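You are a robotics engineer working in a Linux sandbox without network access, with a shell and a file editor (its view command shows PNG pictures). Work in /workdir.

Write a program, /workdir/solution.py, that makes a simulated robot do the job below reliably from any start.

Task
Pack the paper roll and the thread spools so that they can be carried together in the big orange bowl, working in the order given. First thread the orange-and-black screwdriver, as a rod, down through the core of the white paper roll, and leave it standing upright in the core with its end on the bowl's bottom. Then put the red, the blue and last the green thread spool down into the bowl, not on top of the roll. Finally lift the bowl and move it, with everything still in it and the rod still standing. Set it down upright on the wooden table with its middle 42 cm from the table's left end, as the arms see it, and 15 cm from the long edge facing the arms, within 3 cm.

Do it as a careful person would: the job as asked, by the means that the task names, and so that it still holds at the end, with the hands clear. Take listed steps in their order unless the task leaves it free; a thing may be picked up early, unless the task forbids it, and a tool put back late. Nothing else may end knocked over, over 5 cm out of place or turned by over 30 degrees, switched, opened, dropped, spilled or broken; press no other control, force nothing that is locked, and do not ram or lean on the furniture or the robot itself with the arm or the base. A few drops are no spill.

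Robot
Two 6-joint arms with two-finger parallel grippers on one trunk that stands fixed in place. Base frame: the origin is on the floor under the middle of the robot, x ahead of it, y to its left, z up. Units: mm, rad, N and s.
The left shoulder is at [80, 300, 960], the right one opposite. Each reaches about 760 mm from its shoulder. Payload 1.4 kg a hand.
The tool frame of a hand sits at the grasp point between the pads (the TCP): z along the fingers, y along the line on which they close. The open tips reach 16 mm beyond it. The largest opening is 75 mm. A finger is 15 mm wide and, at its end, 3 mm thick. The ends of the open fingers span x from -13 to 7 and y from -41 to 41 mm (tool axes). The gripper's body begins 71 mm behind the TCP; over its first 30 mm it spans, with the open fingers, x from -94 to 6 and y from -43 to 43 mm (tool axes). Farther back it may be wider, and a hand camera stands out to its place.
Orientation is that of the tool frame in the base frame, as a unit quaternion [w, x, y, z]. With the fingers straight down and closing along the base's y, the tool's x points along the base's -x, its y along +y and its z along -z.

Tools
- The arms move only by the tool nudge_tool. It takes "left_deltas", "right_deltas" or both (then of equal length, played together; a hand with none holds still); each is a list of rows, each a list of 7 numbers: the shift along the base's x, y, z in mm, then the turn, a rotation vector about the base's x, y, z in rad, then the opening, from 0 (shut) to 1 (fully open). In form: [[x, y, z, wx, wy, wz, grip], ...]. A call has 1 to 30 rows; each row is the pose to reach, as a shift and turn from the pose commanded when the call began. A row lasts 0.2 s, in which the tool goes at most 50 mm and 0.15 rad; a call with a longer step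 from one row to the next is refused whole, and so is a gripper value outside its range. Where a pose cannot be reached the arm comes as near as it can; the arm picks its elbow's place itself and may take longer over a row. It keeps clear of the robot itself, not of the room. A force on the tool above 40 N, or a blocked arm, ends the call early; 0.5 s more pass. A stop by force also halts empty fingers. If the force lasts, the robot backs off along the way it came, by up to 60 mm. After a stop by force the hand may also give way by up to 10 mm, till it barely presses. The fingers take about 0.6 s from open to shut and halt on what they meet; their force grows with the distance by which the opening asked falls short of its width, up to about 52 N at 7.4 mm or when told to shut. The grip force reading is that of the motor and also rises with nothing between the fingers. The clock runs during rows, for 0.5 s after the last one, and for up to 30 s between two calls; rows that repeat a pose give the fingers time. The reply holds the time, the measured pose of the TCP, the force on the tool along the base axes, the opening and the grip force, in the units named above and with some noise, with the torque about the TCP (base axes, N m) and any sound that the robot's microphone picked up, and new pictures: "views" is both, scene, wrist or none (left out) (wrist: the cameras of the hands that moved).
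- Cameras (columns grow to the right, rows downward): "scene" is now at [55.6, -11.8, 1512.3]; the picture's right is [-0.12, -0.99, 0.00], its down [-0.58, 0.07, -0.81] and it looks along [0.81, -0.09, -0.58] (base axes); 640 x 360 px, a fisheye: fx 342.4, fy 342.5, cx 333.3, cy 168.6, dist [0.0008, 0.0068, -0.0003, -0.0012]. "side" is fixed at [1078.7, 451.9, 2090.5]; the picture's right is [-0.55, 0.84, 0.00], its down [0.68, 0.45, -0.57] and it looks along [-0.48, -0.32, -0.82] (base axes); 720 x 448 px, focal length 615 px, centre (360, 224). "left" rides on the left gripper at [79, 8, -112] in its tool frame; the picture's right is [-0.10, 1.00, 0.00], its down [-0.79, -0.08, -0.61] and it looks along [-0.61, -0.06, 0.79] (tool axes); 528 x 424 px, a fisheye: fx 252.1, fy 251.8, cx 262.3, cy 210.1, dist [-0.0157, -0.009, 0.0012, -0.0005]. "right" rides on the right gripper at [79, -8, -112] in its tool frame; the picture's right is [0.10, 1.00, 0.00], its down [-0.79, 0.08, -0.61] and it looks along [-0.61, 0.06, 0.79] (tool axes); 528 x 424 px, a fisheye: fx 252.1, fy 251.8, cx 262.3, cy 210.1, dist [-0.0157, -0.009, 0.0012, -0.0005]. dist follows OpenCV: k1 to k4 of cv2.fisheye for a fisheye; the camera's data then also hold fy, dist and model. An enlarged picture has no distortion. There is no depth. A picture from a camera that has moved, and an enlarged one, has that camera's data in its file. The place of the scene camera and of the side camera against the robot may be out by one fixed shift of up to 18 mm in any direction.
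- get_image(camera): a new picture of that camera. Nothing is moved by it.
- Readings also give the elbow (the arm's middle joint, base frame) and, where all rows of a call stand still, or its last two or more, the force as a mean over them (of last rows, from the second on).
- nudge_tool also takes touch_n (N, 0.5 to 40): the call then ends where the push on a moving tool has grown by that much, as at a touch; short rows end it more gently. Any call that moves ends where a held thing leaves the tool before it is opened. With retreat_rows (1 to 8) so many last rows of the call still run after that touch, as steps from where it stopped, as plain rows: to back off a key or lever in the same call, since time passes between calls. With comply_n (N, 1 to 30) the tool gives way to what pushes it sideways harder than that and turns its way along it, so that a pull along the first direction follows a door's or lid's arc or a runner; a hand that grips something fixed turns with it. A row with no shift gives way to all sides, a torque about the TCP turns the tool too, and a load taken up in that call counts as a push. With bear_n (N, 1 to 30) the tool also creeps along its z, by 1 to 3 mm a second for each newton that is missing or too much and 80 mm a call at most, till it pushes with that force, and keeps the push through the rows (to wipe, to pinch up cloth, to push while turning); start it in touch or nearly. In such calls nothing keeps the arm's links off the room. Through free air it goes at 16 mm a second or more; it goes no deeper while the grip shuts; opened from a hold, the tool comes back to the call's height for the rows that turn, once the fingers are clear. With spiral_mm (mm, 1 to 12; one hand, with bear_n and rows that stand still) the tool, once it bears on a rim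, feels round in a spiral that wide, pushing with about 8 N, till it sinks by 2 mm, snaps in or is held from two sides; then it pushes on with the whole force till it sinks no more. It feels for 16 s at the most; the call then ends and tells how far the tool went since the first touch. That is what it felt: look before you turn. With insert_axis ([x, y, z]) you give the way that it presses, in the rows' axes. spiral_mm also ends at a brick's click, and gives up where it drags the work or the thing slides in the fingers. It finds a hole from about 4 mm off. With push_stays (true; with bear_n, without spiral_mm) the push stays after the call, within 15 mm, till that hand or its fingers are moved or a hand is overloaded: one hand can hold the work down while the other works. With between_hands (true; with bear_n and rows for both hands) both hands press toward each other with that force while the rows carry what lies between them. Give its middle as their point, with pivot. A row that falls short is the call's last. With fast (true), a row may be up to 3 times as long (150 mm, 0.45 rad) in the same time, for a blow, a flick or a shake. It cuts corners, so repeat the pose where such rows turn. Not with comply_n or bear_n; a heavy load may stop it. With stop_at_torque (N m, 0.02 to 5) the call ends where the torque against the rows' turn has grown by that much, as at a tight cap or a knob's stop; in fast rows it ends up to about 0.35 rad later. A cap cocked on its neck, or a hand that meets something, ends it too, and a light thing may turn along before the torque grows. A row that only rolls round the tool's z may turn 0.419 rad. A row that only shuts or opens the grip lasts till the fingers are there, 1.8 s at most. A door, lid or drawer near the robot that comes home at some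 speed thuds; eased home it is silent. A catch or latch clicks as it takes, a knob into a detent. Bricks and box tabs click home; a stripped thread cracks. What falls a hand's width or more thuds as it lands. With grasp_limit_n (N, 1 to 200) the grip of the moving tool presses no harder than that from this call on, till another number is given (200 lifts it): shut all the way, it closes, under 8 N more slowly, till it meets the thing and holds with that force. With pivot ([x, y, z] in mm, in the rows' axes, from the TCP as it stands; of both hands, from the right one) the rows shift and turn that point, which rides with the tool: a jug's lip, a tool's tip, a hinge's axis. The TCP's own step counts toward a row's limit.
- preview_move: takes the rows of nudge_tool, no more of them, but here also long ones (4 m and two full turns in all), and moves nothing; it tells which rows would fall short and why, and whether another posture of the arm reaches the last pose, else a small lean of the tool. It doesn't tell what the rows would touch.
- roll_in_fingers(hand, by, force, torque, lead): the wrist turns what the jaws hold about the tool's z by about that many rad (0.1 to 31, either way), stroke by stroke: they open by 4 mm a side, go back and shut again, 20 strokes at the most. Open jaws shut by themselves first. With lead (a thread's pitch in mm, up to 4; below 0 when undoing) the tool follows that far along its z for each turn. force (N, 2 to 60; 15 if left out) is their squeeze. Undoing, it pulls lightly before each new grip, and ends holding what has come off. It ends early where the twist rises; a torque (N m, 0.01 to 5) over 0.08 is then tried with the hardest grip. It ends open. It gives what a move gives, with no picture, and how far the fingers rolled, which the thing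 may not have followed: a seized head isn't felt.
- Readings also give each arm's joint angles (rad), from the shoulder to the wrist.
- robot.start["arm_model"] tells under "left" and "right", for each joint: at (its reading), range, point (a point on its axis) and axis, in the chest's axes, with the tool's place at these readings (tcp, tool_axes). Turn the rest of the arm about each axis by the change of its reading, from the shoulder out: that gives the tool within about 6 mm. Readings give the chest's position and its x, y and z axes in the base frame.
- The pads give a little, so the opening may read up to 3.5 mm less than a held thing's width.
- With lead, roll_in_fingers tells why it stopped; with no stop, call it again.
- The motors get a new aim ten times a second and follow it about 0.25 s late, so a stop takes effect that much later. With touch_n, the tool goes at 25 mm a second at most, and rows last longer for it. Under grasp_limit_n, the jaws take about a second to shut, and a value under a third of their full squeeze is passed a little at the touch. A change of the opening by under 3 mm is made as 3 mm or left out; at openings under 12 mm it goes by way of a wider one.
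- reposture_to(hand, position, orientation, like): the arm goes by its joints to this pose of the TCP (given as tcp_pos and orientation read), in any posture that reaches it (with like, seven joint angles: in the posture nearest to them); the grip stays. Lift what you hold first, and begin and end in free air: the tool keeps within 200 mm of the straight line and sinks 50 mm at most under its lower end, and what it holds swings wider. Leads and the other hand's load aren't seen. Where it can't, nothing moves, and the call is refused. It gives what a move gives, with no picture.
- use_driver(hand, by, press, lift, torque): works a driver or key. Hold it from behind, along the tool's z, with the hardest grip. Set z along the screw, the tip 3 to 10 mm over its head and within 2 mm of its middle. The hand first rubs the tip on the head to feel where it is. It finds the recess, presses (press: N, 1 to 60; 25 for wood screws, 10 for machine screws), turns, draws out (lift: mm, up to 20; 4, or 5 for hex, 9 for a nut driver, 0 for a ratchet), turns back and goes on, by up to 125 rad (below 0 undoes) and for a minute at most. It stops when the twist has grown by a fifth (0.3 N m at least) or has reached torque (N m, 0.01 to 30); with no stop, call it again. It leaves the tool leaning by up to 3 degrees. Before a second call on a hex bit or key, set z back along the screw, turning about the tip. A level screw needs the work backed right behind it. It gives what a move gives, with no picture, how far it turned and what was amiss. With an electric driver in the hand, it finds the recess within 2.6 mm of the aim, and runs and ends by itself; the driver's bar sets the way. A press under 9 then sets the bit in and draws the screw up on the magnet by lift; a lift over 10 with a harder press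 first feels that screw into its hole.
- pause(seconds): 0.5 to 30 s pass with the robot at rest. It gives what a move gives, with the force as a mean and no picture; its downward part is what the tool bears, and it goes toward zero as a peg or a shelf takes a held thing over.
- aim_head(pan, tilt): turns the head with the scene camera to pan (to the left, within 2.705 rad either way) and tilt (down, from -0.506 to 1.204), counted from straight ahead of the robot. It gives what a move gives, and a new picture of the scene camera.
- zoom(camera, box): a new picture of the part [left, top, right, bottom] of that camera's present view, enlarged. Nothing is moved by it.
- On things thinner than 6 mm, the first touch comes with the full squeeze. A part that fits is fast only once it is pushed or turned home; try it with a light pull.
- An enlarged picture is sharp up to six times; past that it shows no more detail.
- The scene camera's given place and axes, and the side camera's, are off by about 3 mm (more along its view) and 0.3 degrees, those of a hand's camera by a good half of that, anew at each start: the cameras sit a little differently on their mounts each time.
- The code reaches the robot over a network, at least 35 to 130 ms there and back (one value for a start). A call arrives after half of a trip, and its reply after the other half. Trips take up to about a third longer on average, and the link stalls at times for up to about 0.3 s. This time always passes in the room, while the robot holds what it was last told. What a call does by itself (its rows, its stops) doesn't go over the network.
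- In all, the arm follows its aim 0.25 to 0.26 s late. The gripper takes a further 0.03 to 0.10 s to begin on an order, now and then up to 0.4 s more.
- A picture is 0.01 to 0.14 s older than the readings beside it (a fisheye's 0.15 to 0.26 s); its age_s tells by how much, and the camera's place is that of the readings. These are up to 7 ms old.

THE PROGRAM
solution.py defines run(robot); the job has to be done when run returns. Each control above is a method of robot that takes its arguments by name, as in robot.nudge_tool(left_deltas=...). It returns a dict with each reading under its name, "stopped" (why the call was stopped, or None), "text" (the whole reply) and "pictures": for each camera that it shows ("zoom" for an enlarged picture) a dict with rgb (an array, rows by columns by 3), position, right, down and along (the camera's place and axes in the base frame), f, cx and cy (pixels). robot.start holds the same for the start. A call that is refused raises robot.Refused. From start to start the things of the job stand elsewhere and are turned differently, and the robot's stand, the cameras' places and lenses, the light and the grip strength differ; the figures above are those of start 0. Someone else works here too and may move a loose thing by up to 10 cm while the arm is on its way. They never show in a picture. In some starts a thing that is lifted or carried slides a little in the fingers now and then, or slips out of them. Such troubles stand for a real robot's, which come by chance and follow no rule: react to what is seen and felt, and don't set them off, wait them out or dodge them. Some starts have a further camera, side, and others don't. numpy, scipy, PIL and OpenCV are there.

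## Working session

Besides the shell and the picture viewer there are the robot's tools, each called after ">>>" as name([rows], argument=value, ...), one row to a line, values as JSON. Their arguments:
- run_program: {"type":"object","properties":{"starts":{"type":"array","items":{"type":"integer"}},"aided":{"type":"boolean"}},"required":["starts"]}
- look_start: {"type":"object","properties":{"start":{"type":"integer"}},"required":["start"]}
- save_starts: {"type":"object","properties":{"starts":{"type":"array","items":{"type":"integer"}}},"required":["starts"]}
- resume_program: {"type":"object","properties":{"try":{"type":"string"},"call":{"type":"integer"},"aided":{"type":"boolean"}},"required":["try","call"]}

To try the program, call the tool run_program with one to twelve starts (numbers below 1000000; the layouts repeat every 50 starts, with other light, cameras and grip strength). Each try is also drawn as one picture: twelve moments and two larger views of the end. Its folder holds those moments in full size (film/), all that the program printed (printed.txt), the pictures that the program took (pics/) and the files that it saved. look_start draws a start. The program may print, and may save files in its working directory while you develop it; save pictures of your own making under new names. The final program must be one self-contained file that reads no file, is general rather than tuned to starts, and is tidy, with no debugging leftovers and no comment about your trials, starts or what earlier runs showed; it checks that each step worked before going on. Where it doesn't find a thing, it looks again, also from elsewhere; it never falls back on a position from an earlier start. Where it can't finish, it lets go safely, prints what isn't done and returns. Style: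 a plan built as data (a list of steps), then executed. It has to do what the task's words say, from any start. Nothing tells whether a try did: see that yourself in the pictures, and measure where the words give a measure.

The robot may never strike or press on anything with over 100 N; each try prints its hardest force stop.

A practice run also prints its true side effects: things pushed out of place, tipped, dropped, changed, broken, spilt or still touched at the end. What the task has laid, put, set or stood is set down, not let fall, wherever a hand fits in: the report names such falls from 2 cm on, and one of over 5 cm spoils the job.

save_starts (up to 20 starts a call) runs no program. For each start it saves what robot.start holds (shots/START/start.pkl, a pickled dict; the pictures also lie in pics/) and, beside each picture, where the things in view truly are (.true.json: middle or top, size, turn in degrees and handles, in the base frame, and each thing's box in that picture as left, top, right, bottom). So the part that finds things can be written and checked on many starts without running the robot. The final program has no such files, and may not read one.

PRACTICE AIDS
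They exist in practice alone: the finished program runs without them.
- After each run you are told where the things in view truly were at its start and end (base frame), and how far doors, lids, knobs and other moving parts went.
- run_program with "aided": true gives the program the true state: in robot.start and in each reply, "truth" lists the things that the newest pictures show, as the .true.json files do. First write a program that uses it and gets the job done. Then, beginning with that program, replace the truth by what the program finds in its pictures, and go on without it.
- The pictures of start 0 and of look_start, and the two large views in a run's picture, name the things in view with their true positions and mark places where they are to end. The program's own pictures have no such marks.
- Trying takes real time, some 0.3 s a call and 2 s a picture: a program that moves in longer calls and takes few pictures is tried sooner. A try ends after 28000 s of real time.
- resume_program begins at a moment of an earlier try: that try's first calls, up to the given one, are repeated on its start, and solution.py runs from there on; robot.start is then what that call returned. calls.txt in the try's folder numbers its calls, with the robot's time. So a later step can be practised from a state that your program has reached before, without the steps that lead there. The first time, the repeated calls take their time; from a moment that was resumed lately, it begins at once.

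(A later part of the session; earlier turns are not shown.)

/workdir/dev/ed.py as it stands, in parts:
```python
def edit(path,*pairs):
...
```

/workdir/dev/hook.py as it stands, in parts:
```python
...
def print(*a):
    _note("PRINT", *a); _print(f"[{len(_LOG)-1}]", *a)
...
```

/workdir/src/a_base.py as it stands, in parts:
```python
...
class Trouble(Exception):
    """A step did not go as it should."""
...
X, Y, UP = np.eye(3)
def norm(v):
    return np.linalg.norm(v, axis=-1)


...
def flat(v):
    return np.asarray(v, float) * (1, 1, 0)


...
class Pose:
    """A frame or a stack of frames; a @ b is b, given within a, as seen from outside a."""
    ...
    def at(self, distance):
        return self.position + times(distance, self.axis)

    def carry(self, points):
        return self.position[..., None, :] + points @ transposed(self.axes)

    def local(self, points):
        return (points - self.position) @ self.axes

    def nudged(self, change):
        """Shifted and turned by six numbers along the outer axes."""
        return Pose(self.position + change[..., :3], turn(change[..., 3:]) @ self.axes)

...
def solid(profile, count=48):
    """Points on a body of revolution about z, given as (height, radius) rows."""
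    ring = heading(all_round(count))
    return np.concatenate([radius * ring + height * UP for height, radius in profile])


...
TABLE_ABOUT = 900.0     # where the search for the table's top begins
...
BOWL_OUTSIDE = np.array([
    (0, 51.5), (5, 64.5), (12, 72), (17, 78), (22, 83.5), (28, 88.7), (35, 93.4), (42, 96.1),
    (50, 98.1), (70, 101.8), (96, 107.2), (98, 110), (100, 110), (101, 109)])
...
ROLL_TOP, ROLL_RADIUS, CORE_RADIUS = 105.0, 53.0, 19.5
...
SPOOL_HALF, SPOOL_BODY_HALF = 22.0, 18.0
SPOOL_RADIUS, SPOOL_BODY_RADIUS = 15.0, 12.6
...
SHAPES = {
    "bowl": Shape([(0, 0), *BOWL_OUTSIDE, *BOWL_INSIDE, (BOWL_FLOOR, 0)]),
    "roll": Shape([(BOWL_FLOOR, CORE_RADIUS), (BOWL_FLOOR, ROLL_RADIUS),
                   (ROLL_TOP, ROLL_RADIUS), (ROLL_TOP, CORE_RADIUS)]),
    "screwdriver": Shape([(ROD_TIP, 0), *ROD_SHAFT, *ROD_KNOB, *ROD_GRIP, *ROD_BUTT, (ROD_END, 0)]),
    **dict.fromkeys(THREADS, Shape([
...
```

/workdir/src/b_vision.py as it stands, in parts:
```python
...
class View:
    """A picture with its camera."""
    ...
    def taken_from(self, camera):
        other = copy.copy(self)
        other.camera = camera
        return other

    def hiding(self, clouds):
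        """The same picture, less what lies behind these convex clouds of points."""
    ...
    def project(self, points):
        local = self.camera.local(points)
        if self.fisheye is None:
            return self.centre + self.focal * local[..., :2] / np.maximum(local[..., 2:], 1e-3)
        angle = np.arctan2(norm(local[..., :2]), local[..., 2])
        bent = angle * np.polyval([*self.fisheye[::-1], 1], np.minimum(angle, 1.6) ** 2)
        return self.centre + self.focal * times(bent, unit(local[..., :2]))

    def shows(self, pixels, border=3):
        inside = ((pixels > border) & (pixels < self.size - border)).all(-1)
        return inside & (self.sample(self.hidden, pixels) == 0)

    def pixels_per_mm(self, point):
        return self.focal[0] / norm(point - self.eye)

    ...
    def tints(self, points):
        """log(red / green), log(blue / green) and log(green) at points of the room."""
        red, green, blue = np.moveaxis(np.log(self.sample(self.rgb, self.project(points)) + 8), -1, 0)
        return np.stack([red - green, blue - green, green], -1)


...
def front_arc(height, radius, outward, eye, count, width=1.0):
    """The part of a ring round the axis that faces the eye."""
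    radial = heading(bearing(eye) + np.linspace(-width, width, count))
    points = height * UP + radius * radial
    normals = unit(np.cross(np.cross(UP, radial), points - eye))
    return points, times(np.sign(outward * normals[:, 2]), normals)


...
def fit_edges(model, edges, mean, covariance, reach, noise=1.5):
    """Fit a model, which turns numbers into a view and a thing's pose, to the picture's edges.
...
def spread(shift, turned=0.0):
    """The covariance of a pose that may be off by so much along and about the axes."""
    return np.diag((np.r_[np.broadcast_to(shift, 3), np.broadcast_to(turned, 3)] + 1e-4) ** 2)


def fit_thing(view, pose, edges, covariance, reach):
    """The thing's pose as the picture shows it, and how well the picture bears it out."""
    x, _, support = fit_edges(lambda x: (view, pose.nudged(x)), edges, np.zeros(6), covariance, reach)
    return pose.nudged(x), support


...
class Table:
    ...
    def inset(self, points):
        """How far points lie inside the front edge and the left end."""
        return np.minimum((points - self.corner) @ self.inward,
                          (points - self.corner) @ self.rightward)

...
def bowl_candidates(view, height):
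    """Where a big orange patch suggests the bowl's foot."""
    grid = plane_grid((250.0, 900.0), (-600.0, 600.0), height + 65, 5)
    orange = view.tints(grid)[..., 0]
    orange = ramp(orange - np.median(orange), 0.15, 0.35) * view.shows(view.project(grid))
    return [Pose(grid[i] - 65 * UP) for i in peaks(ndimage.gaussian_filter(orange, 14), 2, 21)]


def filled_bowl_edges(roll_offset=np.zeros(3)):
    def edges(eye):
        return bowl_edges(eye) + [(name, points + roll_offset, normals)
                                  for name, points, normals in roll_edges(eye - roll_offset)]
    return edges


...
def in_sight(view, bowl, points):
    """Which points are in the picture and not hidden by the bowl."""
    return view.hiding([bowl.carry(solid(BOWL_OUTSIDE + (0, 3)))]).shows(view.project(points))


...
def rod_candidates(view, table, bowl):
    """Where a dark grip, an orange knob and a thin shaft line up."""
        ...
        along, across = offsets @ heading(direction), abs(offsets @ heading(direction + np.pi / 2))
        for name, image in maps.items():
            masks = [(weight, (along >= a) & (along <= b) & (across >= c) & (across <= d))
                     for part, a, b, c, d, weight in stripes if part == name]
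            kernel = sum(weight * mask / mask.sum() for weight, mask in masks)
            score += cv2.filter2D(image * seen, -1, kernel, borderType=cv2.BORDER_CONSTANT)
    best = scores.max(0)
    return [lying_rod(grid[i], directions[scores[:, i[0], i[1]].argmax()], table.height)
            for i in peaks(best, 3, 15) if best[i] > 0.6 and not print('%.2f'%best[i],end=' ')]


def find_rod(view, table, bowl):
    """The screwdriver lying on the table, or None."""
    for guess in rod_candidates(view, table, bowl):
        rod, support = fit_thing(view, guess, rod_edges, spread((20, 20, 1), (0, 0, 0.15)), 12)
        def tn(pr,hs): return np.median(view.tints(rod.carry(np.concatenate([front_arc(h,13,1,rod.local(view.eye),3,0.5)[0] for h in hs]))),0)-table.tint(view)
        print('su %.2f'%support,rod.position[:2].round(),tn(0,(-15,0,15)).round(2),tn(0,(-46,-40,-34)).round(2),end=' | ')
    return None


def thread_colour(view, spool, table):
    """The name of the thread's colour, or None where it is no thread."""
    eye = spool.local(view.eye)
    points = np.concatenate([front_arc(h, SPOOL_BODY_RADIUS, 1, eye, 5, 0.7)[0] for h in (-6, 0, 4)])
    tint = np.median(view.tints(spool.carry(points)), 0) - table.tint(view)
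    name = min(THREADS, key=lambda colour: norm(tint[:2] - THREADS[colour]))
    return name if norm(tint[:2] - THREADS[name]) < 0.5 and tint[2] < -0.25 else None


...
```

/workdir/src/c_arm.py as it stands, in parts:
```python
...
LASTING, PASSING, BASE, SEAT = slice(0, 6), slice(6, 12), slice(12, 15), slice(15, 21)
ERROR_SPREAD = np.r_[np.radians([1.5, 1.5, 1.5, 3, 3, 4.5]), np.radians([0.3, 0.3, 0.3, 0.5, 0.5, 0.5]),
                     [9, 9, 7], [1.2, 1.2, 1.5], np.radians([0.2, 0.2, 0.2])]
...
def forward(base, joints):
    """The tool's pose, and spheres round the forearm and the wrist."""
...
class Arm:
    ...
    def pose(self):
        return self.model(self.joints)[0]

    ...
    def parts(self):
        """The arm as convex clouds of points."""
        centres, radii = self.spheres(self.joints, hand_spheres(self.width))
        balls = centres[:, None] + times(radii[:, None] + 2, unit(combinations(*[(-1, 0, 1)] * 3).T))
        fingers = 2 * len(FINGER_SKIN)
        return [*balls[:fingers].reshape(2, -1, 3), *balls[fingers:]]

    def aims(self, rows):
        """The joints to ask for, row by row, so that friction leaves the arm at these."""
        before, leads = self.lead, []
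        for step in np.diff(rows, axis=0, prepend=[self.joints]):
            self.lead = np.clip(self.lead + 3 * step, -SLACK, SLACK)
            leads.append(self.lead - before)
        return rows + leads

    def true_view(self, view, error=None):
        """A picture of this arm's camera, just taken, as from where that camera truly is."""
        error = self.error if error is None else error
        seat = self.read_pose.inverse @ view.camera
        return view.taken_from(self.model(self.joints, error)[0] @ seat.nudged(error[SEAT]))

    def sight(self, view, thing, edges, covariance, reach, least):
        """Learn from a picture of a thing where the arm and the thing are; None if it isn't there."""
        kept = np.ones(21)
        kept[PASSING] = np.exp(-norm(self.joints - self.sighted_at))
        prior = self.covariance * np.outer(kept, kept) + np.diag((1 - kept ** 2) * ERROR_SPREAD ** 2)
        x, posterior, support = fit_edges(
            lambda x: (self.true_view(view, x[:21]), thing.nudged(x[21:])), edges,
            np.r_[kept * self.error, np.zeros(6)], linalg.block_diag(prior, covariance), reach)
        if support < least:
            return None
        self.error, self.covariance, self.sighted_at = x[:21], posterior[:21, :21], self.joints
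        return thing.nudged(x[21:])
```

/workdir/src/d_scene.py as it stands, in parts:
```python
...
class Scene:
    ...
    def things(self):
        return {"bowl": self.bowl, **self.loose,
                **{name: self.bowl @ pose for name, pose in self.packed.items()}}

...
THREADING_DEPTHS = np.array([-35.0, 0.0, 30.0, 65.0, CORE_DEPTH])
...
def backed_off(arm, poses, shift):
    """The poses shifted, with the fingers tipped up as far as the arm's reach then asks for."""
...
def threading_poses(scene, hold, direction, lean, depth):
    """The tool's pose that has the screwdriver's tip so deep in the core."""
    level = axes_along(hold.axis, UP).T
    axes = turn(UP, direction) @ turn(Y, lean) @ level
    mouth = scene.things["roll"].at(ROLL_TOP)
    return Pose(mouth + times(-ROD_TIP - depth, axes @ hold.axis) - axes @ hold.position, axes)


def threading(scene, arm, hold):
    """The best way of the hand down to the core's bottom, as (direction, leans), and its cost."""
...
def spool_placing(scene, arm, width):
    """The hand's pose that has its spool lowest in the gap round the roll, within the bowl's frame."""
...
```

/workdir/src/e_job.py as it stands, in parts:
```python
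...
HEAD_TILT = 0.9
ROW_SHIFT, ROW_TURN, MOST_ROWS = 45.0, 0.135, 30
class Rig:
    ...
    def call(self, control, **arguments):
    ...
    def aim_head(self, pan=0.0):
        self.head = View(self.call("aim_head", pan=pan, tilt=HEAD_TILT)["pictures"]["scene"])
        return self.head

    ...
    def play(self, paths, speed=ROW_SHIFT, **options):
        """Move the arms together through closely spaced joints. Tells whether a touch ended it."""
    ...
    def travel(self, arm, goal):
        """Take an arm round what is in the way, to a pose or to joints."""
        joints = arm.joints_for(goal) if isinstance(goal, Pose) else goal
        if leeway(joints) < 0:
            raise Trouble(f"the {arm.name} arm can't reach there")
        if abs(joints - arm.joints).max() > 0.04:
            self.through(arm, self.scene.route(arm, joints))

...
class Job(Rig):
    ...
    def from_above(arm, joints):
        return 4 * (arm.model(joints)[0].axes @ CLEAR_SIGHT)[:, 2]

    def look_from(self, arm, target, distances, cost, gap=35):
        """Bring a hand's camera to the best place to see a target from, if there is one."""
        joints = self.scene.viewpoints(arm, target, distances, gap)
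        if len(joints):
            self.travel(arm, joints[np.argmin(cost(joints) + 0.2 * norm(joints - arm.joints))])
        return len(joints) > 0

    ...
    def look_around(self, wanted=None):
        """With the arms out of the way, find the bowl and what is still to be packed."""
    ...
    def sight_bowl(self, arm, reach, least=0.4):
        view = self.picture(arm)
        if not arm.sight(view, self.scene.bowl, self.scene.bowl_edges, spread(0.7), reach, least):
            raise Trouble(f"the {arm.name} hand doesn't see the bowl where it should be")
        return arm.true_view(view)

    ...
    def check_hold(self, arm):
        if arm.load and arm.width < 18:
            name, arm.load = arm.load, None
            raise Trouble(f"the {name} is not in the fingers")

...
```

```bash
cd /workdir && cat src/e_job.py dev/hook.py dev/ed.py dev/build.sh
```

```text
# ---------------------------------------------------------------- moving and looking

HEAD_TILT = 0.9
ROW_SHIFT, ROW_TURN, MOST_ROWS = 45.0, 0.135, 30


class Rig:
    """The robot's controls, in terms of true poses."""

    def __init__(self, robot):
        self.robot = robot
        self.arms = [Arm(name, robot.start) for name in ("left", "right")]
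        self.scene = Scene(self.arms)
        self.head = None

    def call(self, control, **arguments):
        try:
            reply = getattr(self.robot, control)(**arguments)
        except self.robot.Refused as refusal:
            raise Trouble(f"{control} was refused: {refusal}") from None
        for arm in self.arms:
            arm.read(reply)
        return reply

    def aim_head(self, pan=0.0):
        self.head = View(self.call("aim_head", pan=pan, tilt=HEAD_TILT)["pictures"]["scene"])
        return self.head

    def picture(self, arm=None, around=None, radius=None):
        """From a hand's camera or else the head's; enlarged to what is around a point, if given."""
        camera = arm.name if arm else "scene"
        if around is None:
            return View(self.call("get_image", camera=camera)["pictures"][camera])
        lens = arm.lens.taken_from(arm.pose @ arm.seat) if arm else self.head
        half = min(radius * lens.pixels_per_mm(around), lens.size.min() / 2 - 1)
        middle = np.clip(lens.project(around), half + 0.5, lens.size - half - 0.5)
        box = np.r_[middle - half, middle + half].tolist()
        return View(self.call("zoom", camera=camera, box=box)["pictures"]["zoom"])

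    def play(self, paths, speed=ROW_SHIFT, **options):
        """Move the arms together through closely spaced joints. Tells whether a touch ended it."""
        efforts = []
        for arm, path in paths.items():
            poses = forward(arm.base, path)[0]
            steps = poses[:-1].change_to(poses[1:])
            efforts += [norm(steps[:, :3]) / speed, norm(steps[:, 3:]) / min(ROW_TURN, speed / 200)]
        effort = np.r_[0, np.cumsum(np.max(efforts, 0) + 1e-9)]
        phase = np.linspace(0, 1, int(1.5 * effort[-1]) + 2)[1:]
        marks = effort[-1] * np.r_[phase - np.sin(2 * np.pi * phase) / (4 * np.pi), 1]
        rows = {arm: forward(arm.base, np.transpose([np.interp(marks, effort, j) for j in path.T]))[0]
                for arm, path in paths.items()}
        origins = {arm: arm.read_pose for arm in paths}
        for first in range(0, len(marks), MOST_ROWS):
            deltas = {}
            for arm, poses in rows.items():
                changes = origins[arm].change_to(poses[first:first + MOST_ROWS])
                grips = np.full(len(changes), arm.opening / FULL_OPENING)
                deltas[f"{arm.name}_deltas"] = np.c_[changes, grips].tolist()
                origins[arm] = poses[first + len(changes) - 1]
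            stopped = self.call("nudge_tool", **deltas, **options)["stopped"]
            if stopped:
                if "touch_n" in options and "touch" in stopped:
                    return True
                raise Trouble(f"the move was stopped: {stopped}")
        for arm, poses in rows.items():
            if norm(poses[-1].position - arm.read_pose.position) > 30:
                raise Trouble(f"the {arm.name} arm fell short of its aim")
        return False

    def through(self, arm, stations):
        self.play({arm: np.concatenate([between(a, b, 40) for a, b in zip(stations, stations[1:])])})

    def travel(self, arm, goal):
        """Take an arm round what is in the way, to a pose or to joints."""
        joints = arm.joints_for(goal) if isinstance(goal, Pose) else goal
        if leeway(joints) < 0:
            raise Trouble(f"the {arm.name} arm can't reach there")
        if abs(joints - arm.joints).max() > 0.04:
            self.through(arm, self.scene.route(arm, joints))

    def straight(self, targets, speed=20.0, **options):
        """Move the tools along straight lines. Tells whether a touch ended it."""
        paths = {arm: arm.joints_for(arm.pose.nudged(between(0, arm.pose.change_to(target), 30)))
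                 for arm, target in targets.items()}
        for arm, path in paths.items():
            if leeway(path).min() < min(leeway(path[0]), 0) - 0.1:
                raise Trouble(f"the {arm.name} arm can't reach there")
        return self.play(paths, speed, **options)

    def exactly(self, targets, speed=20.0, within=1.3):
        """Move straight, then make up for what the soft joints lag behind."""
        for _ in range(3):
            targets = {arm: target for arm, target in targets.items()
                       if norm(target.position - arm.pose.position) > within}
            if targets:
                self.straight(targets, speed)

    def fingers(self, arms, opening):
        for arm in arms:
            arm.opening = min(opening, FULL_OPENING)
        row = [0.0] * 6 + [arms[0].opening / FULL_OPENING]
        self.call("nudge_tool", **{f"{arm.name}_deltas": [row, row] for arm in arms})

    def park(self):
        for arm in self.arms:
            if not arm.load:
                self.travel(arm, arm.parking)


# ---------------------------------------------------------------- the steps

# The wrist's yaw and roll in the pictures from which an arm learns its errors.
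CALIBRATION_WRISTS = [(0.0, 0.0), (0.5, 1.5), (-0.6, 0.2), (0.0, -1.5)]
AIM_NEARER = 9.0        # the bowl is set this much nearer to the arms, which eases their reach
CARRY_HEIGHT = 36.0


class Job(Rig):
    """The steps of the plan; each raises Trouble where it fails, and can be tried again."""

    # ---- keeping track of things

    def outlooks(self):
        """Pictures of the table: enlarged ones from the head, then ones from elsewhere."""
        table = self.scene.table
        spots = [table.corner + 170 * table.inward + way * table.rightward for way in (250, 800, 520)]
        for spot in spots:
            yield self.picture(around=spot, radius=270)
        for pan, spot in zip((0.5, -0.5), spots):
            self.aim_head(pan)
            view = self.picture(around=spot, radius=380)
            self.aim_head()
            yield view
        for arm, spot in zip(self.arms, spots):
            for aim in (spot, self.scene.bowl.position + 150 * arm.side * Y + 60 * X):
                if not arm.load and self.look_from(arm, aim, (300, 380), lambda j: self.from_above(arm, j)):
                    yield arm.true_view(self.picture(arm))

    @staticmethod
    def from_above(arm, joints):
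        return 4 * (arm.model(joints)[0].axes @ CLEAR_SIGHT)[:, 2]

    def look_from(self, arm, target, distances, cost, gap=35):
        """Bring a hand's camera to the best place to see a target from, if there is one."""
        joints = self.scene.viewpoints(arm, target, distances, gap)
        if len(joints):
            self.travel(arm, joints[np.argmin(cost(joints) + 0.2 * norm(joints - arm.joints))])
        return len(joints) > 0

    def find_bowl(self):
        """Measure where the bowl and the roll in it are. Tells how far the bowl has moved."""
        scene, before = self.scene, self.scene.bowl
        height = scene.table.height if scene.table else TABLE_ABOUT
        freedom = spread((100, 100, 0 if scene.table else 20))

        def guesses():
            if before:
                yield before
            for pan in (0.0, 0.5, -0.5):
                view = self.aim_head(pan)
                for guess in bowl_candidates(view, height):
                    guess, support = fit_thing(view, guess, filled_bowl_edges(), freedom, 40)
                    if support > 0.4:
                        yield guess
            self.aim_head()

        for guess in guesses():
            view = self.picture(around=guess.at(55), radius=150)
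            bowl, support = fit_thing(view, guess, scene.bowl_edges, freedom, 14)
            if support > 0.4:
                roll, support = fit_thing(view, bowl, roll_edges, spread((10, 10, 0)), 12)
                if support > 0.4:
                    scene.packed["roll"] = bowl.inverse @ roll
                scene.bowl = fit_thing(view, bowl, scene.bowl_edges, freedom, 5)[0]
                return norm(scene.bowl.position - before.position) if before else 0.0
        raise Trouble("the bowl is not to be seen")

    def look_around(self, wanted=None):
        """With the arms out of the way, find the bowl and what is still to be packed."""
        scene = self.scene
        self.park()
        self.find_bowl()
        missing = {"screwdriver", *THREADS} - set(scene.packed) - {arm.load for arm in self.arms}
        for count, view in enumerate(self.outlooks() if missing else (), 1):
            for name in sorted(missing):
                pose = (find_spool(view, scene.table, scene.bowl, name) if name in THREADS
                        else find_rod(view, scene.table, scene.bowl))
                if pose:
                    scene.loose[name] = pose
                    missing.remove(name)
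            if not missing or (count >= 3 and wanted not in missing):
                break
        scene.push_back_clutter()
        if wanted in missing:
            raise Trouble(f"the {wanted} is not to be seen")

    def sight_bowl(self, arm, reach, least=0.4):
        view = self.picture(arm)
        if not arm.sight(view, self.scene.bowl, self.scene.bowl_edges, spread(0.7), reach, least):
            raise Trouble(f"the {arm.name} hand doesn't see the bowl where it should be")
        return arm.true_view(view)

    # ---- taking and leaving things

    def holder(self, name):
        return next((arm for arm in self.arms if arm.load == name), None)

    def check_hold(self, arm):
        if arm.load and arm.width < 18:
            name, arm.load = arm.load, None
            raise Trouble(f"the {name} is not in the fingers")

    def take(self, arm, name, grasp):
        """Take a thing from the table, correcting the grasp by two close looks."""
        thing = self.scene.loose[name]
        hold = grasp.inverse @ thing
        edges, least = (spool_edges, 0.5) if name in THREADS else (rod_edges, 0.25)
        arm.opening = OPENINGS[name]
        self.travel(arm, backed_off(arm, grasp, HOVER * way_out(grasp)))
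        for gap in (28.0, 14.0):
            view = self.picture(arm, thing.position, 60 if name in THREADS else 110)
            thing = arm.sight(view, thing, edges, spread((4, 4, 1), (0, 0, 0.06 * (thing.lean > 0.5))),
                              14, least)
            if not thing:
                raise Trouble(f"the {name} is no longer where it was")
            self.scene.loose[name], grasp = thing, thing @ hold.inverse
            self.straight({arm: backed_off(arm, grasp, gap * way_out(grasp))})
        self.exactly({arm: grasp}, 10)
        self.fingers([arm], 0)
        hold = arm.pose.inverse @ thing
        arm.load, arm.hold = name, hold + -hold.position[1] * Y
        self.check_hold(arm)
        del self.scene.loose[name]
        self.straight({arm: backed_off(arm, arm.pose, HOVER * UP)})
        self.check_hold(arm)

    def set_down(self, targets, overshoot=5.0, touch=9.0):
        """Lower the hands to these poses, or till what they hold rests."""
        self.exactly({arm: target + 12 * UP for arm, target in targets.items()}, 12)
        self.straight({arm: target + -overshoot * UP for arm, target in targets.items()}, 3, touch_n=touch)

    def lay_down(self, arm, pose):
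        """Put what the hand holds on the table."""
        self.travel(arm, backed_off(arm, pose, HOVER * UP))
        self.check_hold(arm)
        self.set_down({arm: pose}, overshoot=2)
        name, arm.load = arm.load, None
        self.scene.loose[name] = arm.pose @ arm.hold
        self.fingers([arm], OPENINGS[name])
        self.straight({arm: backed_off(arm, arm.pose, HOVER * way_out(arm.pose))})

    # ---- the steps

    def survey(self):
        scene = self.scene
        for arm in self.arms:
            if arm.pose.position[2] < TABLE_ABOUT + 100:
                above = flat(arm.pose.position) + (TABLE_ABOUT + 125) * UP
                self.straight({arm: Pose(above, turn(Y, -0.2) @ arm.pose.axes)}, 30)
            self.through(arm, [arm.joints, arm.parking])
        self.find_bowl()
        table, strength = find_table(self.aim_head(), scene.bowl.position)
        if strength < 0.012:
            raise Trouble("the table's edges are not to be seen")
        scene.table = table
        self.look_around()
        for arm in self.arms:
            for index, wrist in enumerate(CALIBRATION_WRISTS):
                self.look_from(arm, scene.bowl.at(80), (290, 350), lambda j: norm(j[:, 4:] - wrist), 55)
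                self.sight_bowl(arm, 50 if index < 2 else 25, 0.5)
            self.travel(arm, arm.parking)

    def thread_rod(self):
        scene = self.scene
        if "screwdriver" not in scene.packed:
            for _ in range(3):
                if not self.holder("screwdriver"):
                    self.look_around("screwdriver")
                    arm = min(self.arms, key=lambda a: norm(a.base - scene.loose["screwdriver"].position))
                    grasp, laying = rod_handling(scene, arm)
                    self.take(arm, "screwdriver", grasp)
                    if laying:
                        self.lay_down(arm, laying)
            if not self.holder("screwdriver"):
                raise Trouble("the screwdriver can't be laid so that it can be threaded")
            self.insert_rod(self.holder("screwdriver"))
        self.check_rod()

    def measure_held_rod(self, arm, watcher):
        rod = arm.pose @ arm.hold
        x, covariance = np.zeros(6), spread(5, 0.06)
        for view in (self.picture(around=rod.at(-80), radius=130), self.sight_bowl(watcher, 20)):
            new, posterior, support = fit_edges(lambda x: (view, rod.nudged(x)), rod_edges, x, covariance, 14)
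            if support > 0.25:
                x, covariance = new, posterior
        arm.hold = arm.pose.inverse @ rod.nudged(x)

    def insert_rod(self, arm):
        scene = self.scene
        watcher, = (other for other in self.arms if other is not arm)
        for _ in range(3):
            (direction, leans), cost = threading(scene, arm, arm.hold)
            if not np.isfinite(cost):
                raise Trouble("the hand can't reach the core as it holds the screwdriver")
            self.travel(arm, threading_poses(scene, arm.hold, direction, leans[0], THREADING_DEPTHS[0]))
            self.check_hold(arm)
            if self.find_bowl() < 10:
                break
        self.look_from(watcher, scene.bowl.at(ROLL_TOP + 30), (280, 330), lambda j: abs(j[:, 4:]).sum(1), 50)
        self.measure_held_rod(arm, watcher)
        poses = threading_poses(scene, arm.hold, direction, leans, THREADING_DEPTHS)
        self.exactly({arm: poses[0]})
        for index in (1, 2, 3):
            self.straight({arm: poses[index]}, 10)
        self.set_down({arm: poses[-1]}, overshoot=8)
        self.check_hold(arm)
        scene.packed["screwdriver"] = scene.bowl.inverse @ arm.pose @ arm.hold
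        arm.load = None
        self.fingers([arm], FULL_OPENING)
        self.straight({arm: arm.pose + -70 * unit(flat(arm.pose.axis)) + 15 * UP})

    def check_rod(self):
        self.park()
        self.find_bowl()

    def pack_spool(self, colour):
        scene = self.scene
        if not self.holder(colour):
            self.look_around(colour)
            arm = min(self.arms, key=lambda a: norm(a.base - scene.loose[colour].position) - 200 * a.side)
            poses, costs = grasps(scene, arm, colour, scene.loose[colour], OPENINGS[colour])
            costs = costs + abs(GRASP_TILTS - 0.6)[:, None]
            self.take(arm, colour, poses[cheapest(costs, f"the {colour} spool is out of reach")])
        arm = self.holder(colour)
        for _ in range(3):
            placing = spool_placing(scene, arm, arm.width + 1)
            rise = (ROLL_TOP + SPOOL_HALF + 25 - (placing @ arm.hold).position[2]) * UP
            self.travel(arm, backed_off(arm, scene.bowl @ placing, rise))
            self.check_hold(arm)
            if self.find_bowl() < 6:
                break
        self.sight_bowl(arm, 14, 0.25)
        placing = scene.bowl @ placing
        self.exactly({arm: backed_off(arm, placing, 0.5 * rise)})
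        self.set_down({arm: placing}, overshoot=0)
        self.check_hold(arm)
        spool = scene.bowl.inverse @ arm.pose @ arm.hold
        arm.load = None
        self.fingers([arm], arm.width + 1 + RELEASE_PLAY)
        self.straight({arm: backed_off(arm, placing, 0.5 * rise)}, 10)
        self.straight({arm: backed_off(arm, placing, rise)})
        scene.packed[colour] = Pose(70 * unit(flat(spool.position)) + 51 * UP)
        self.look_from(arm, scene.things[colour].position, (200, 250, 300), lambda j: self.from_above(arm, j))
        self.sight_bowl(arm, 14, 0.25)

    def carry_bowl(self, from_left_end, from_front_edge):
        scene, table = self.scene, self.scene.table
        goal = table.corner + from_left_end * table.rightward + (from_front_edge - AIM_NEARER) * table.inward
        self.look_around()
        holds = dict(zip(self.arms, rim_grasps(scene, goal - scene.bowl.position)))

        def on_rim(gap):
            poses = {arm: scene.bowl @ hold for arm, hold in holds.items()}
            return {arm: backed_off(arm, pose, gap * way_out(pose)) for arm, pose in poses.items()}

        for arm in self.arms:
            arm.opening = OPENINGS["bowl"]
            self.travel(arm, on_rim(HOVER)[arm])
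        if self.find_bowl() > 6:
            raise Trouble("the bowl is no longer where it was")
        for arm in self.arms:
            self.sight_bowl(arm, 14, 0.25)
        self.exactly(on_rim(35))
        self.exactly(on_rim(0), 10)
        self.fingers(self.arms, 0)
        shift = goal - scene.bowl.position
        grips = {arm: arm.pose for arm in self.arms}
        self.straight({arm: pose + CARRY_HEIGHT * UP for arm, pose in grips.items()}, 8)
        self.picture(around=scene.bowl.at(90), radius=200)
        self.straight({arm: pose + CARRY_HEIGHT * UP + shift for arm, pose in grips.items()}, 14)
        self.set_down({arm: pose + shift for arm, pose in grips.items()}, overshoot=3)
        scene.bowl = scene.bowl + shift
        self.fingers(self.arms, OPENINGS["bowl"])
        self.straight(on_rim(HOVER), 12)
        self.look_around()
        if norm(scene.bowl.position - goal) > 12:
            raise Trouble("the bowl is not at its place")

    def perform(self, step):
        for _ in range(ATTEMPTS):
            try:
                getattr(self, step["do"])(**step["with"])
                return True
            except Trouble as trouble:
                print(f"{step['says']}: {trouble}")
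        return False


def run(robot):
    job = Job(robot)
    for index, step in enumerate(PLAN):
        if not job.perform(step):
            print("Not done:", "; ".join(left["says"] for left in PLAN[index:]))
            return
    print("Done.")


# ================= development hook (not part of the final program)
import pickle as _pk, sys as _sys, traceback as _tb, io as _io
np.set_printoptions(precision=1, suppress=True, linewidth=200)
_LOG = []; _TRACE = []
def _note(*a):
    _TRACE.append(f"[{len(_LOG)-1}] " + " ".join(str(x) for x in a))
def _pack(r):
    r = dict(r)
    if r.get("pictures"):
        r["pictures"] = {k: {**p, "rgb": cv2.imencode(".png", p["rgb"])[1]} for k, p in r["pictures"].items()}
    return r
class _Rec:
    def __init__(s, robot):
        s.robot = robot; s.start = robot.start; s.Refused = robot.Refused; _LOG.append(("start", {}, _pack(robot.start)))
    def __getattr__(s, name):
        def f(**kw):
            who = ">".join(fr.name for fr in _tb.extract_stack()[:-2] if fr.name in Job.__dict__ or fr.name in Rig.__dict__)
            who = who.replace("perform>", "")
            try: r = getattr(s.robot, name)(**kw)
            except s.Refused as e:
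                _LOG.append((name, kw, {"refused": str(e)})); _note(who, name, "REFUSED", e); raise
            _LOG.append((name, kw, _pack(r)))
            ex = ""
            for h in ("left", "right"):
                if h + "_deltas" in kw:
                    ex += f" {h[0]}:{len(kw[h+'_deltas'])} p{np.array(r[h+'_tcp_pos'])} F{np.array(r[h+'_wrist_force'])} w{r[h+'_grip_width']}"
            _note(who, name if name != "nudge_tool" else "", kw.get("camera", ""), ex, r.get("stopped") or "", [l for l in r["text"].split("\n") if "reach" in l or "sound" in l or "heard" in l] or "")
            return r
        return f
_fe = fit_edges
_FITS = []
def fit_edges(model, edges, mean, covariance, reach, *a, **k):
    x, c, su = _fe(model, edges, mean, covariance, reach, *a, **k)
    v0, p0 = model(mean); v1, p1 = model(x)
    d = (v1.camera.inverse @ p1).position - (v0.camera.inverse @ p0).position
    if _KEEP: _FITS.append((len(_LOG) - 1, edges, v0, p0, v1, p1, su))
    if _sys._getframe(2).f_code.co_name not in ("fit_spool",):
        _note("   fit", edges.__name__, f"{su:.2f}", "moved", v0.camera.axes @ d, "at", p1.position)
    return x, c, su
_KEEP = False
_print = print
def print(*a):
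    _note("PRINT", *a); _print(f"[{len(_LOG)-1}]", *a)
_run = run
def run(robot):
    try: _run(_Rec(robot))
    finally:
        if not _KEEP:
            _pk.dump(_LOG, open("log.pkl", "wb")); open("trace.txt", "w").write("\n".join(_TRACE) + "\n")
def edit(path,*pairs):
    s=open('/workdir/src/'+path+'.py').read()
    for old,new in zip(pairs[::2],pairs[1::2]):
        if isinstance(old,tuple):
            a=s.index(old[0]); b=s.index(old[1],a) if old[1] else len(s); s=s[:a]+new+s[b:]
        else:
            assert s.count(old)==1,(s.count(old),old); s=s.replace(old,new)
    open('/workdir/src/'+path+'.py','w').write(s)
#!/bin/bash
cd /workdir; cat src/a_base.py src/b_vision.py src/c_arm.py src/d_scene.py src/e_job.py > solution.py
[ "$1" = final ] || cat dev/hook.py >> solution.py
python3 -c "import ast;ast.parse(open('solution.py').read())"; wc -l solution.py
```

```bash
cd /workdir && cat > /tmp/e1.py <<'EOF'
import sys; sys.path.insert(0,'dev')
from ed import edit
edit('b_vision',
"if best[i] > 0.6 and not print('%.2f'%best[i],end=' ')]", "if best[i] > 1.4]",
("def find_rod(view, table, bowl):", "def thread_colour("),
'''def tint_along(view, thing, heights, radius):
    """The tint of the side that a body of revolution turns to the camera."""
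    eye = thing.local(view.eye)
    points = np.concatenate([front_arc(h, radius, 1, eye, 5, 0.6)[0] for h in heights])
    return np.median(view.tints(thing.carry(points)), 0)


def find_rod(view, table, bowl):
    """The screwdriver lying on the table, or None."""
    for guess in rod_candidates(view, table, bowl):
        rod, support = fit_thing(view, guess, rod_edges, spread((20, 20, 1), (0, 0, 0.15)), 12)
        grip, knob = (tint_along(view, rod, heights, 13) - table.tint(view)
                      for heights in ((-15, 0, 15), (-46, -40, -34)))
        if support > 0.3 and grip[2] < -0.4 and knob[0] > 0.1 and table.inset(rod.position) > 0:
            return rod
    return None


''',
'''    eye = spool.local(view.eye)
    points = np.concatenate([front_arc(h, SPOOL_BODY_RADIUS, 1, eye, 5, 0.7)[0] for h in (-6, 0, 4)])
    tint = np.median(view.tints(spool.carry(points)), 0) - table.tint(view)
''','''    tint = tint_along(view, spool, (-6, 0, 4), SPOOL_BODY_RADIUS) - table.tint(view)
''',
'''    return view.hiding([bowl.carry(solid(BOWL_OUTSIDE + (0, 3)))]).shows(view.project(points))''',
'''    return view.hiding([bowl.carry(solid(BOWL_OUTSIDE + (0, 3)))]).shows(view.project(points))''')

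edit('c_arm',
("    def true_view(self, view, error=None):", "    def sight("),
'''    def true_view(self, view):
        """A picture of this arm's camera, just taken, as from where that camera truly is."""
        seat = self.read_pose.inverse @ view.camera
        return view.taken_from(self.pose @ seat.nudged(self.error[SEAT]))

''',
("        kept = np.ones(21)", "        if support < least:"),
'''        seat = self.pose.inverse @ view.camera

        def model(x):
            camera = self.model(self.joints, x)[0] @ seat.nudged(x[SEAT] - self.error[SEAT])
            return view.taken_from(camera), thing.nudged(x[21:])

        kept = np.ones(21)
        kept[PASSING] = np.exp(-norm(self.joints - self.sighted_at))
        prior = self.covariance * np.outer(kept, kept) + np.diag((1 - kept ** 2) * ERROR_SPREAD ** 2)
        x, posterior, support = fit_edges(model, edges, np.r_[kept * self.error, np.zeros(6)],
                                          linalg.block_diag(prior, covariance), reach)
''')

edit('e_job',
"ROW_SHIFT, ROW_TURN, MOST_ROWS = 45.0, 0.135, 30", "ROW_SHIFT, ROW_TURN, MOST_ROWS = 36.0, 0.115, 30",
("    def aim_head(self, pan=0.0):", "    def play("),
'''    def aim_head(self, pan=0.0):
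        self.head = View(self.call("aim_head", pan=pan, tilt=HEAD_TILT)["pictures"]["scene"])
        return self.head

    def picture(self, arm=None, around=None, radius=None, of_load=False):
        """From a hand's camera or else the head's; enlarged to what is around a point, if given."""
        camera = arm.name if arm else "scene"
        if around is None:
            view = View(self.call("get_image", camera=camera)["pictures"][camera])
        else:
            lens = arm.lens.taken_from(arm.pose @ arm.seat) if arm else self.head
            half = min(radius * lens.pixels_per_mm(around), lens.size.min() / 2 - 1)
            middle = np.clip(lens.project(around), half + 0.5, lens.size - half - 0.5)
            box = np.r_[middle - half, middle + half].tolist()
            view = View(self.call("zoom", camera=camera, box=box)["pictures"]["zoom"])
        view = arm.true_view(view) if arm else view
        for each in self.arms:
            view = view.hiding(each.parts())
            if each.load and not of_load:
                view = view.hiding([(each.pose @ each.hold).carry(SHAPES[each.load].skin)])
        return view

''',
'''        rows = {arm: forward(arm.base, np.transpose([np.interp(marks, effort, j) for j in path.T]))[0]
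                for arm, path in paths.items()}
''','''        rows = {}
        for arm, path in paths.items():
            joints = np.transpose([np.interp(marks, effort, joint) for joint in path.T])
            rows[arm] = forward(arm.base, arm.aims(joints))[0]
''',
'''if "touch_n" in options and "touch" in stopped:''','''if "touch_n" in options and "as much as was asked" in stopped:''',
"yield arm.true_view(self.picture(arm))","yield self.picture(arm)",
("    def find_bowl(self):","    def look_around("),
'''    def bowl_near(self, guess, reach):
        """Measure the bowl and the roll in it with the head's camera. Tells whether they are there."""
        scene = self.scene
        freedom = spread((100, 100, 0 if scene.table else 20))
        view = self.picture(around=guess.at(55), radius=135 + reach)
        bowl, support = fit_thing(view, guess, scene.bowl_edges, freedom, reach)
        if support < 0.45:
            return False
        roll, support = fit_thing(view, bowl, roll_edges, spread((10, 10, 0)), 12)
        if support > 0.45:
            scene.packed["roll"] = bowl.inverse @ roll
        scene.bowl = fit_thing(view, bowl, scene.bowl_edges, freedom, 5)[0]
        return True

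    def find_bowl(self):
        """Look for the bowl where it was, and then all over the table."""
        scene = self.scene
        if scene.bowl and self.bowl_near(scene.bowl, 14):
            return
        height = scene.table.height if scene.table else TABLE_ABOUT
        for pan in (0.0, 0.5, -0.5):
            view = self.aim_head(pan)
            if pan:
                self.aim_head()
            for guess in bowl_candidates(view, height):
                guess, support = fit_thing(view, guess, filled_bowl_edges(), spread((100, 100, 10)), 40)
                if support > 0.35 and self.bowl_near(Pose(flat(guess.position) + height * UP), 25):
                    return
        raise Trouble("the bowl is not to be seen")

''',
("    def sight_bowl(self, arm, reach, least=0.4):","    # ---- taking and leaving"),
'''    def sight_bowl(self, arm, reach=14, least=0.45):
        """Tie a hand to the bowl by a look from its camera."""
        view = self.picture(arm)
        if not arm.sight(view, self.scene.bowl, self.scene.bowl_edges, spread(0.7), reach, least):
            raise Trouble(f"the {arm.name} hand doesn't see the bowl where it should be")

''',
'''        for view in (self.picture(around=rod.at(-80), radius=130), self.sight_bowl(watcher, 20)):''',
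'''        self.sight_bowl(watcher, 20)
        for view in (self.picture(None, rod.at(-80), 130, True), self.picture(watcher, rod.at(-80), 130, True)):''',
("        for _ in range(3):\n            (direction, leans), cost","        self.look_from(watcher"),
'''        (direction, leans), cost = threading(scene, arm, arm.hold)
        if not np.isfinite(cost):
            raise Trouble("the hand can't reach the core as it holds the screwdriver")
        self.travel(arm, threading_poses(scene, arm.hold, direction, leans[0], THREADING_DEPTHS[0]))
        self.check_hold(arm)
''',
("        for _ in range(3):\n            placing = spool_placing","        placing = scene.bowl @ placing"),
'''        placing = spool_placing(scene, arm, arm.width + 1)
        rise = (ROLL_TOP + SPOOL_HALF + 25 - (placing @ arm.hold).position[2]) * UP
        self.travel(arm, backed_off(arm, scene.bowl @ placing, rise))
        self.check_hold(arm)
        self.sight_bowl(arm)
''',
'''        self.look_from(arm, scene.things[colour].position, (200, 250, 300), lambda j: self.from_above(arm, j))
        self.sight_bowl(arm, 14, 0.25)''','''        self.look_from(arm, scene.things[colour].position, (200, 250, 300), lambda j: self.from_above(arm, j))
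        self.sight_bowl(arm)''',
'''        if self.find_bowl() > 6:
            raise Trouble("the bowl is no longer where it was")
        for arm in self.arms:
            self.sight_bowl(arm, 14, 0.25)''','''        for arm in self.arms:
            self.sight_bowl(arm)''',
)
EOF
python3 /tmp/e1.py && dev/build.sh && cat dev/replay.py && cat dev/mont.py
```

```text
1565 solution.py
import sys,pickle,cv2,numpy as np,io,contextlib,types
sys.path.insert(0,'/workdir/dev'); from mont import montage
def unpack(r):
    r=dict(r)
    if r.get('pictures'): r['pictures']={k:{**p,'rgb':cv2.imdecode(p['rgb'],1)} for k,p in r['pictures'].items()}
    return r
class End(BaseException): pass
class Fake:
    class Refused(Exception): pass
    def __init__(s,L,stop=None): s.L=L; s.i=0; s.start=unpack(L[0][2]); s.stop=stop
    def __getattr__(s,name):
        def f(**kw):
            s.i+=1
            if s.i>=len(s.L) or s.L[s.i][0]!=name or (s.stop and s.i>s.stop): raise End()
            if 'refused' in s.L[s.i][2]: raise Fake.Refused(s.L[s.i][2]['refused'])
            return unpack(s.L[s.i][2])
        return f
def replay(run,src=None,stop=None):
    L=pickle.load(open(run+'/log.pkl','rb')); M=types.ModuleType('sol'); sys.modules['sol']=M; G=M.__dict__
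    exec(compile(open(src or run+'/solution.py').read(),'sol','exec'),G); G['_KEEP']=True
    init=G['Job'].__init__
    def keep(self,r): init(self,r); G['JOB']=self
    G['Job'].__init__=keep
    try:
        with contextlib.redirect_stdout(io.StringIO()): G['run'](Fake(L,stop))
    except End: pass
    return G,L
def overlay(G,fit,size=420,crop=True):
    i,edges,v0,p0,v1,p1,su=fit
    im=(255*(np.clip(v1.rgb,0,255)/255)**0.7).astype(np.uint8)
    if getattr(v1,'hidden',None) is not None: im[v1.hidden>0]=im[v1.hidden>0]*0.7+np.array([0,0,70])
    P=[np.concatenate([v.project(e[1]) for e in G['placed_edges'](edges,p,v)]) for v,p in((v0,p0),(v1,p1))]
    o=np.zeros(2); side=max(im.shape[:2])
    if crop:
        A=np.clip(np.concatenate(P),0,v1.size); c=(A.min(0)+A.max(0))/2; side=min((A.max(0)-A.min(0)).max()*1.25+30,side); o=c-side/2
    k=size/side; im=cv2.warpAffine(im,np.array([[k,0,-o[0]*k+(k-1)/2],[0,k,-o[1]*k+(k-1)/2]]),(size,size))
    for pts,col in zip(P,((255,0,255),(0,255,0))):
        for p in pts: cv2.circle(im,tuple(np.clip((p-o)*k,-9,9999).astype(int)),1,col,-1)
    return im
if __name__=='__main__':
    ids=[int(a) for a in sys.argv[2:]]; G,L=replay(sys.argv[1],stop=max(ids)+1)
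    F=[f for f in G['_FITS'] if f[0] in ids and f[1].__name__!='roll_edges']
    montage([overlay(G,f) for f in F],3,'dev/m.png',[f'{f[0]} {f[6]:.2f}' for f in F])
import sys, pickle, numpy as np
from PIL import Image, ImageDraw
def montage(ims, cols, out, labels=None, scale=1):
    ims=[Image.fromarray(i) if isinstance(i,np.ndarray) else i for i in ims]
    w=max(i.width for i in ims); h=max(i.height for i in ims)
    rows=(len(ims)+cols-1)//cols
    M=Image.new('RGB',(w*cols,h*rows))
    for k,i in enumerate(ims):
        M.paste(i,((k%cols)*w,(k//cols)*h))
        if labels: ImageDraw.Draw(M).text(((k%cols)*w+3,(k//cols)*h+3),str(labels[k]),fill=(255,255,0))
    if scale!=1: M=M.resize((int(M.width*scale),int(M.height*scale)),Image.LANCZOS)
    M.save(out)
if __name__=='__main__':
    cam=sys.argv[1]; ss=[int(a) for a in sys.argv[2:]]
    montage([pickle.load(open(f'shots/{s}/start.pkl','rb'))['pictures'][cam]['rgb'] for s in ss],3,'dev/m.png',ss)
```

>>> run_program(starts=[0,5])

```text
start 0: the program ran to its end; ended at 286 s after 146 calls; force stops 0; side effects: thread green is still touched; picture: runs/008_start0/film.png
truly, at the start (base frame, mm): cross screwdriver middle [519.0, -206.0, 915.0], turned 174.0 degrees; red thread spool middle [586.0, 424.0, 922.0], turned -138.0 degrees; plastic bowl middle [500.0, 4.0, 951.0], turned 90.0 degrees; blue thread spool middle [592.0, 203.0, 922.0], turned 5.0 degrees; green thread spool middle [386.0, 189.0, 922.0], turned 126.0 degrees; table edge top [485.0, -450.0, 900.0], turned 90.0 degrees; toilet roll middle [500.0, 4.0, 956.0], turned 90.0 degrees; lettuce leaf middle [700.0, 244.0, 915.0], turned 94.0 degrees; green mug middle [704.0, -294.0, 945.0], turned -110.0 degrees;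 whole milk bottle middle [690.0, -426.0, 994.0], turned -90.0 degrees; salad dish middle [700.0, 154.0, 912.0], turned 90.0 degrees; lettuce leaf middle [700.0, 154.0, 915.0], turned 90.0 degrees; water jug middle [718.0, 415.0, 980.0], turned -95.0 degrees
truly, at the end (base frame, mm): cross screwdriver middle [512.0, 11.0, 1007.0], turned -144.0 degrees; red thread spool middle [435.0, -9.0, 952.0], turned -125.0 degrees; plastic bowl middle [500.0, 4.0, 951.0], turned 90.0 degrees; blue thread spool middle [459.0, 56.0, 953.0], turned -41.0 degrees; green thread spool middle [384.0, 190.0, 980.0], turned 126.0 degrees; table edge top [485.0, -450.0, 900.0], turned 90.0 degrees; toilet roll middle [501.0, 4.0, 956.0], turned 90.0 degrees; lettuce leaf middle [700.0, 154.0, 915.0], turned 90.0 degrees; lettuce leaf middle [700.0, 244.0, 915.0], turned 94.0 degrees; salad dish middle [700.0, 154.0, 912.0], turned 90.0 degrees; lettuce leaf middle [700.0, 64.0, 915.0], turned 86.0 degrees; water jug middle [718.0, 415.0, 980.0], turned -95.0 degrees
truly, parts that move: frother button slides from 0 (shut) to 3 (open) mm: -0 at the start, -0 to -0 on the way, -0 at the end
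[146] put the green spool into the bowl: the left arm can't reach there
[146] put the green spool into the bowl: the left arm can't reach there
[146] Not done: put the green spool into the bowl; carry the bowl to its place

start 5: the program ran to its end; ended at 338 s after 172 calls; force stops 0; side effects: green thread spool was let fall 2 cm into its place; picture: runs/008_start5/film.png
truly, at the start (base frame, mm): cross screwdriver middle [452.0, -315.0, 915.0], turned -62.0 degrees; mixbowl top [500.0, -61.0, 907.0], turned 90.0 degrees; red thread spool middle [488.0, 122.0, 922.0], turned 69.0 degrees; plastic bowl middle [500.0, -61.0, 951.0], turned 90.0 degrees; blue thread spool middle [589.0, 125.0, 922.0], turned 155.0 degrees; green thread spool middle [401.0, 183.0, 922.0], turned -149.0 degrees; table edge top [485.0, -500.0, 900.0], turned 90.0 degrees; lettuce leaf middle [700.0, 179.0, 915.0], turned 94.0 degrees; toilet roll middle [500.0, -61.0, 956.0], turned 90.0 degrees; water jug middle [718.0, 350.0, 980.0], turned -95.0 degrees; whole milk bottle middle [690.0, -491.0, 994.0], turned -90.0 degrees; salad dish middle [700.0, 89.0, 912.0], turned 90.0 degrees; lettuce leaf middle [700.0, 89.0, 915.0], turned 90.0 degrees
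truly, at the end (base frame, mm): cross screwdriver middle [508.0, 35.0, 1007.0], turned -144.0 degrees; mixbowl top [498.0, 31.0, 907.0], turned 91.0 degrees; red thread spool middle [455.0, 82.0, 938.0], turned 130.0 degrees; plastic bowl middle [498.0, 31.0, 951.0], turned 91.0 degrees; blue thread spool middle [434.0, 50.0, 953.0], turned 140.0 degrees; green thread spool middle [435.0, 11.0, 952.0], turned -85.0 degrees; table edge top [485.0, -500.0, 900.0], turned 90.0 degrees; lid middle [690.0, -491.0, 1083.0], turned -90.0 degrees
[35] stand the screwdriver in the roll's core: the screwdriver is no longer where it was
[172] Done.
```

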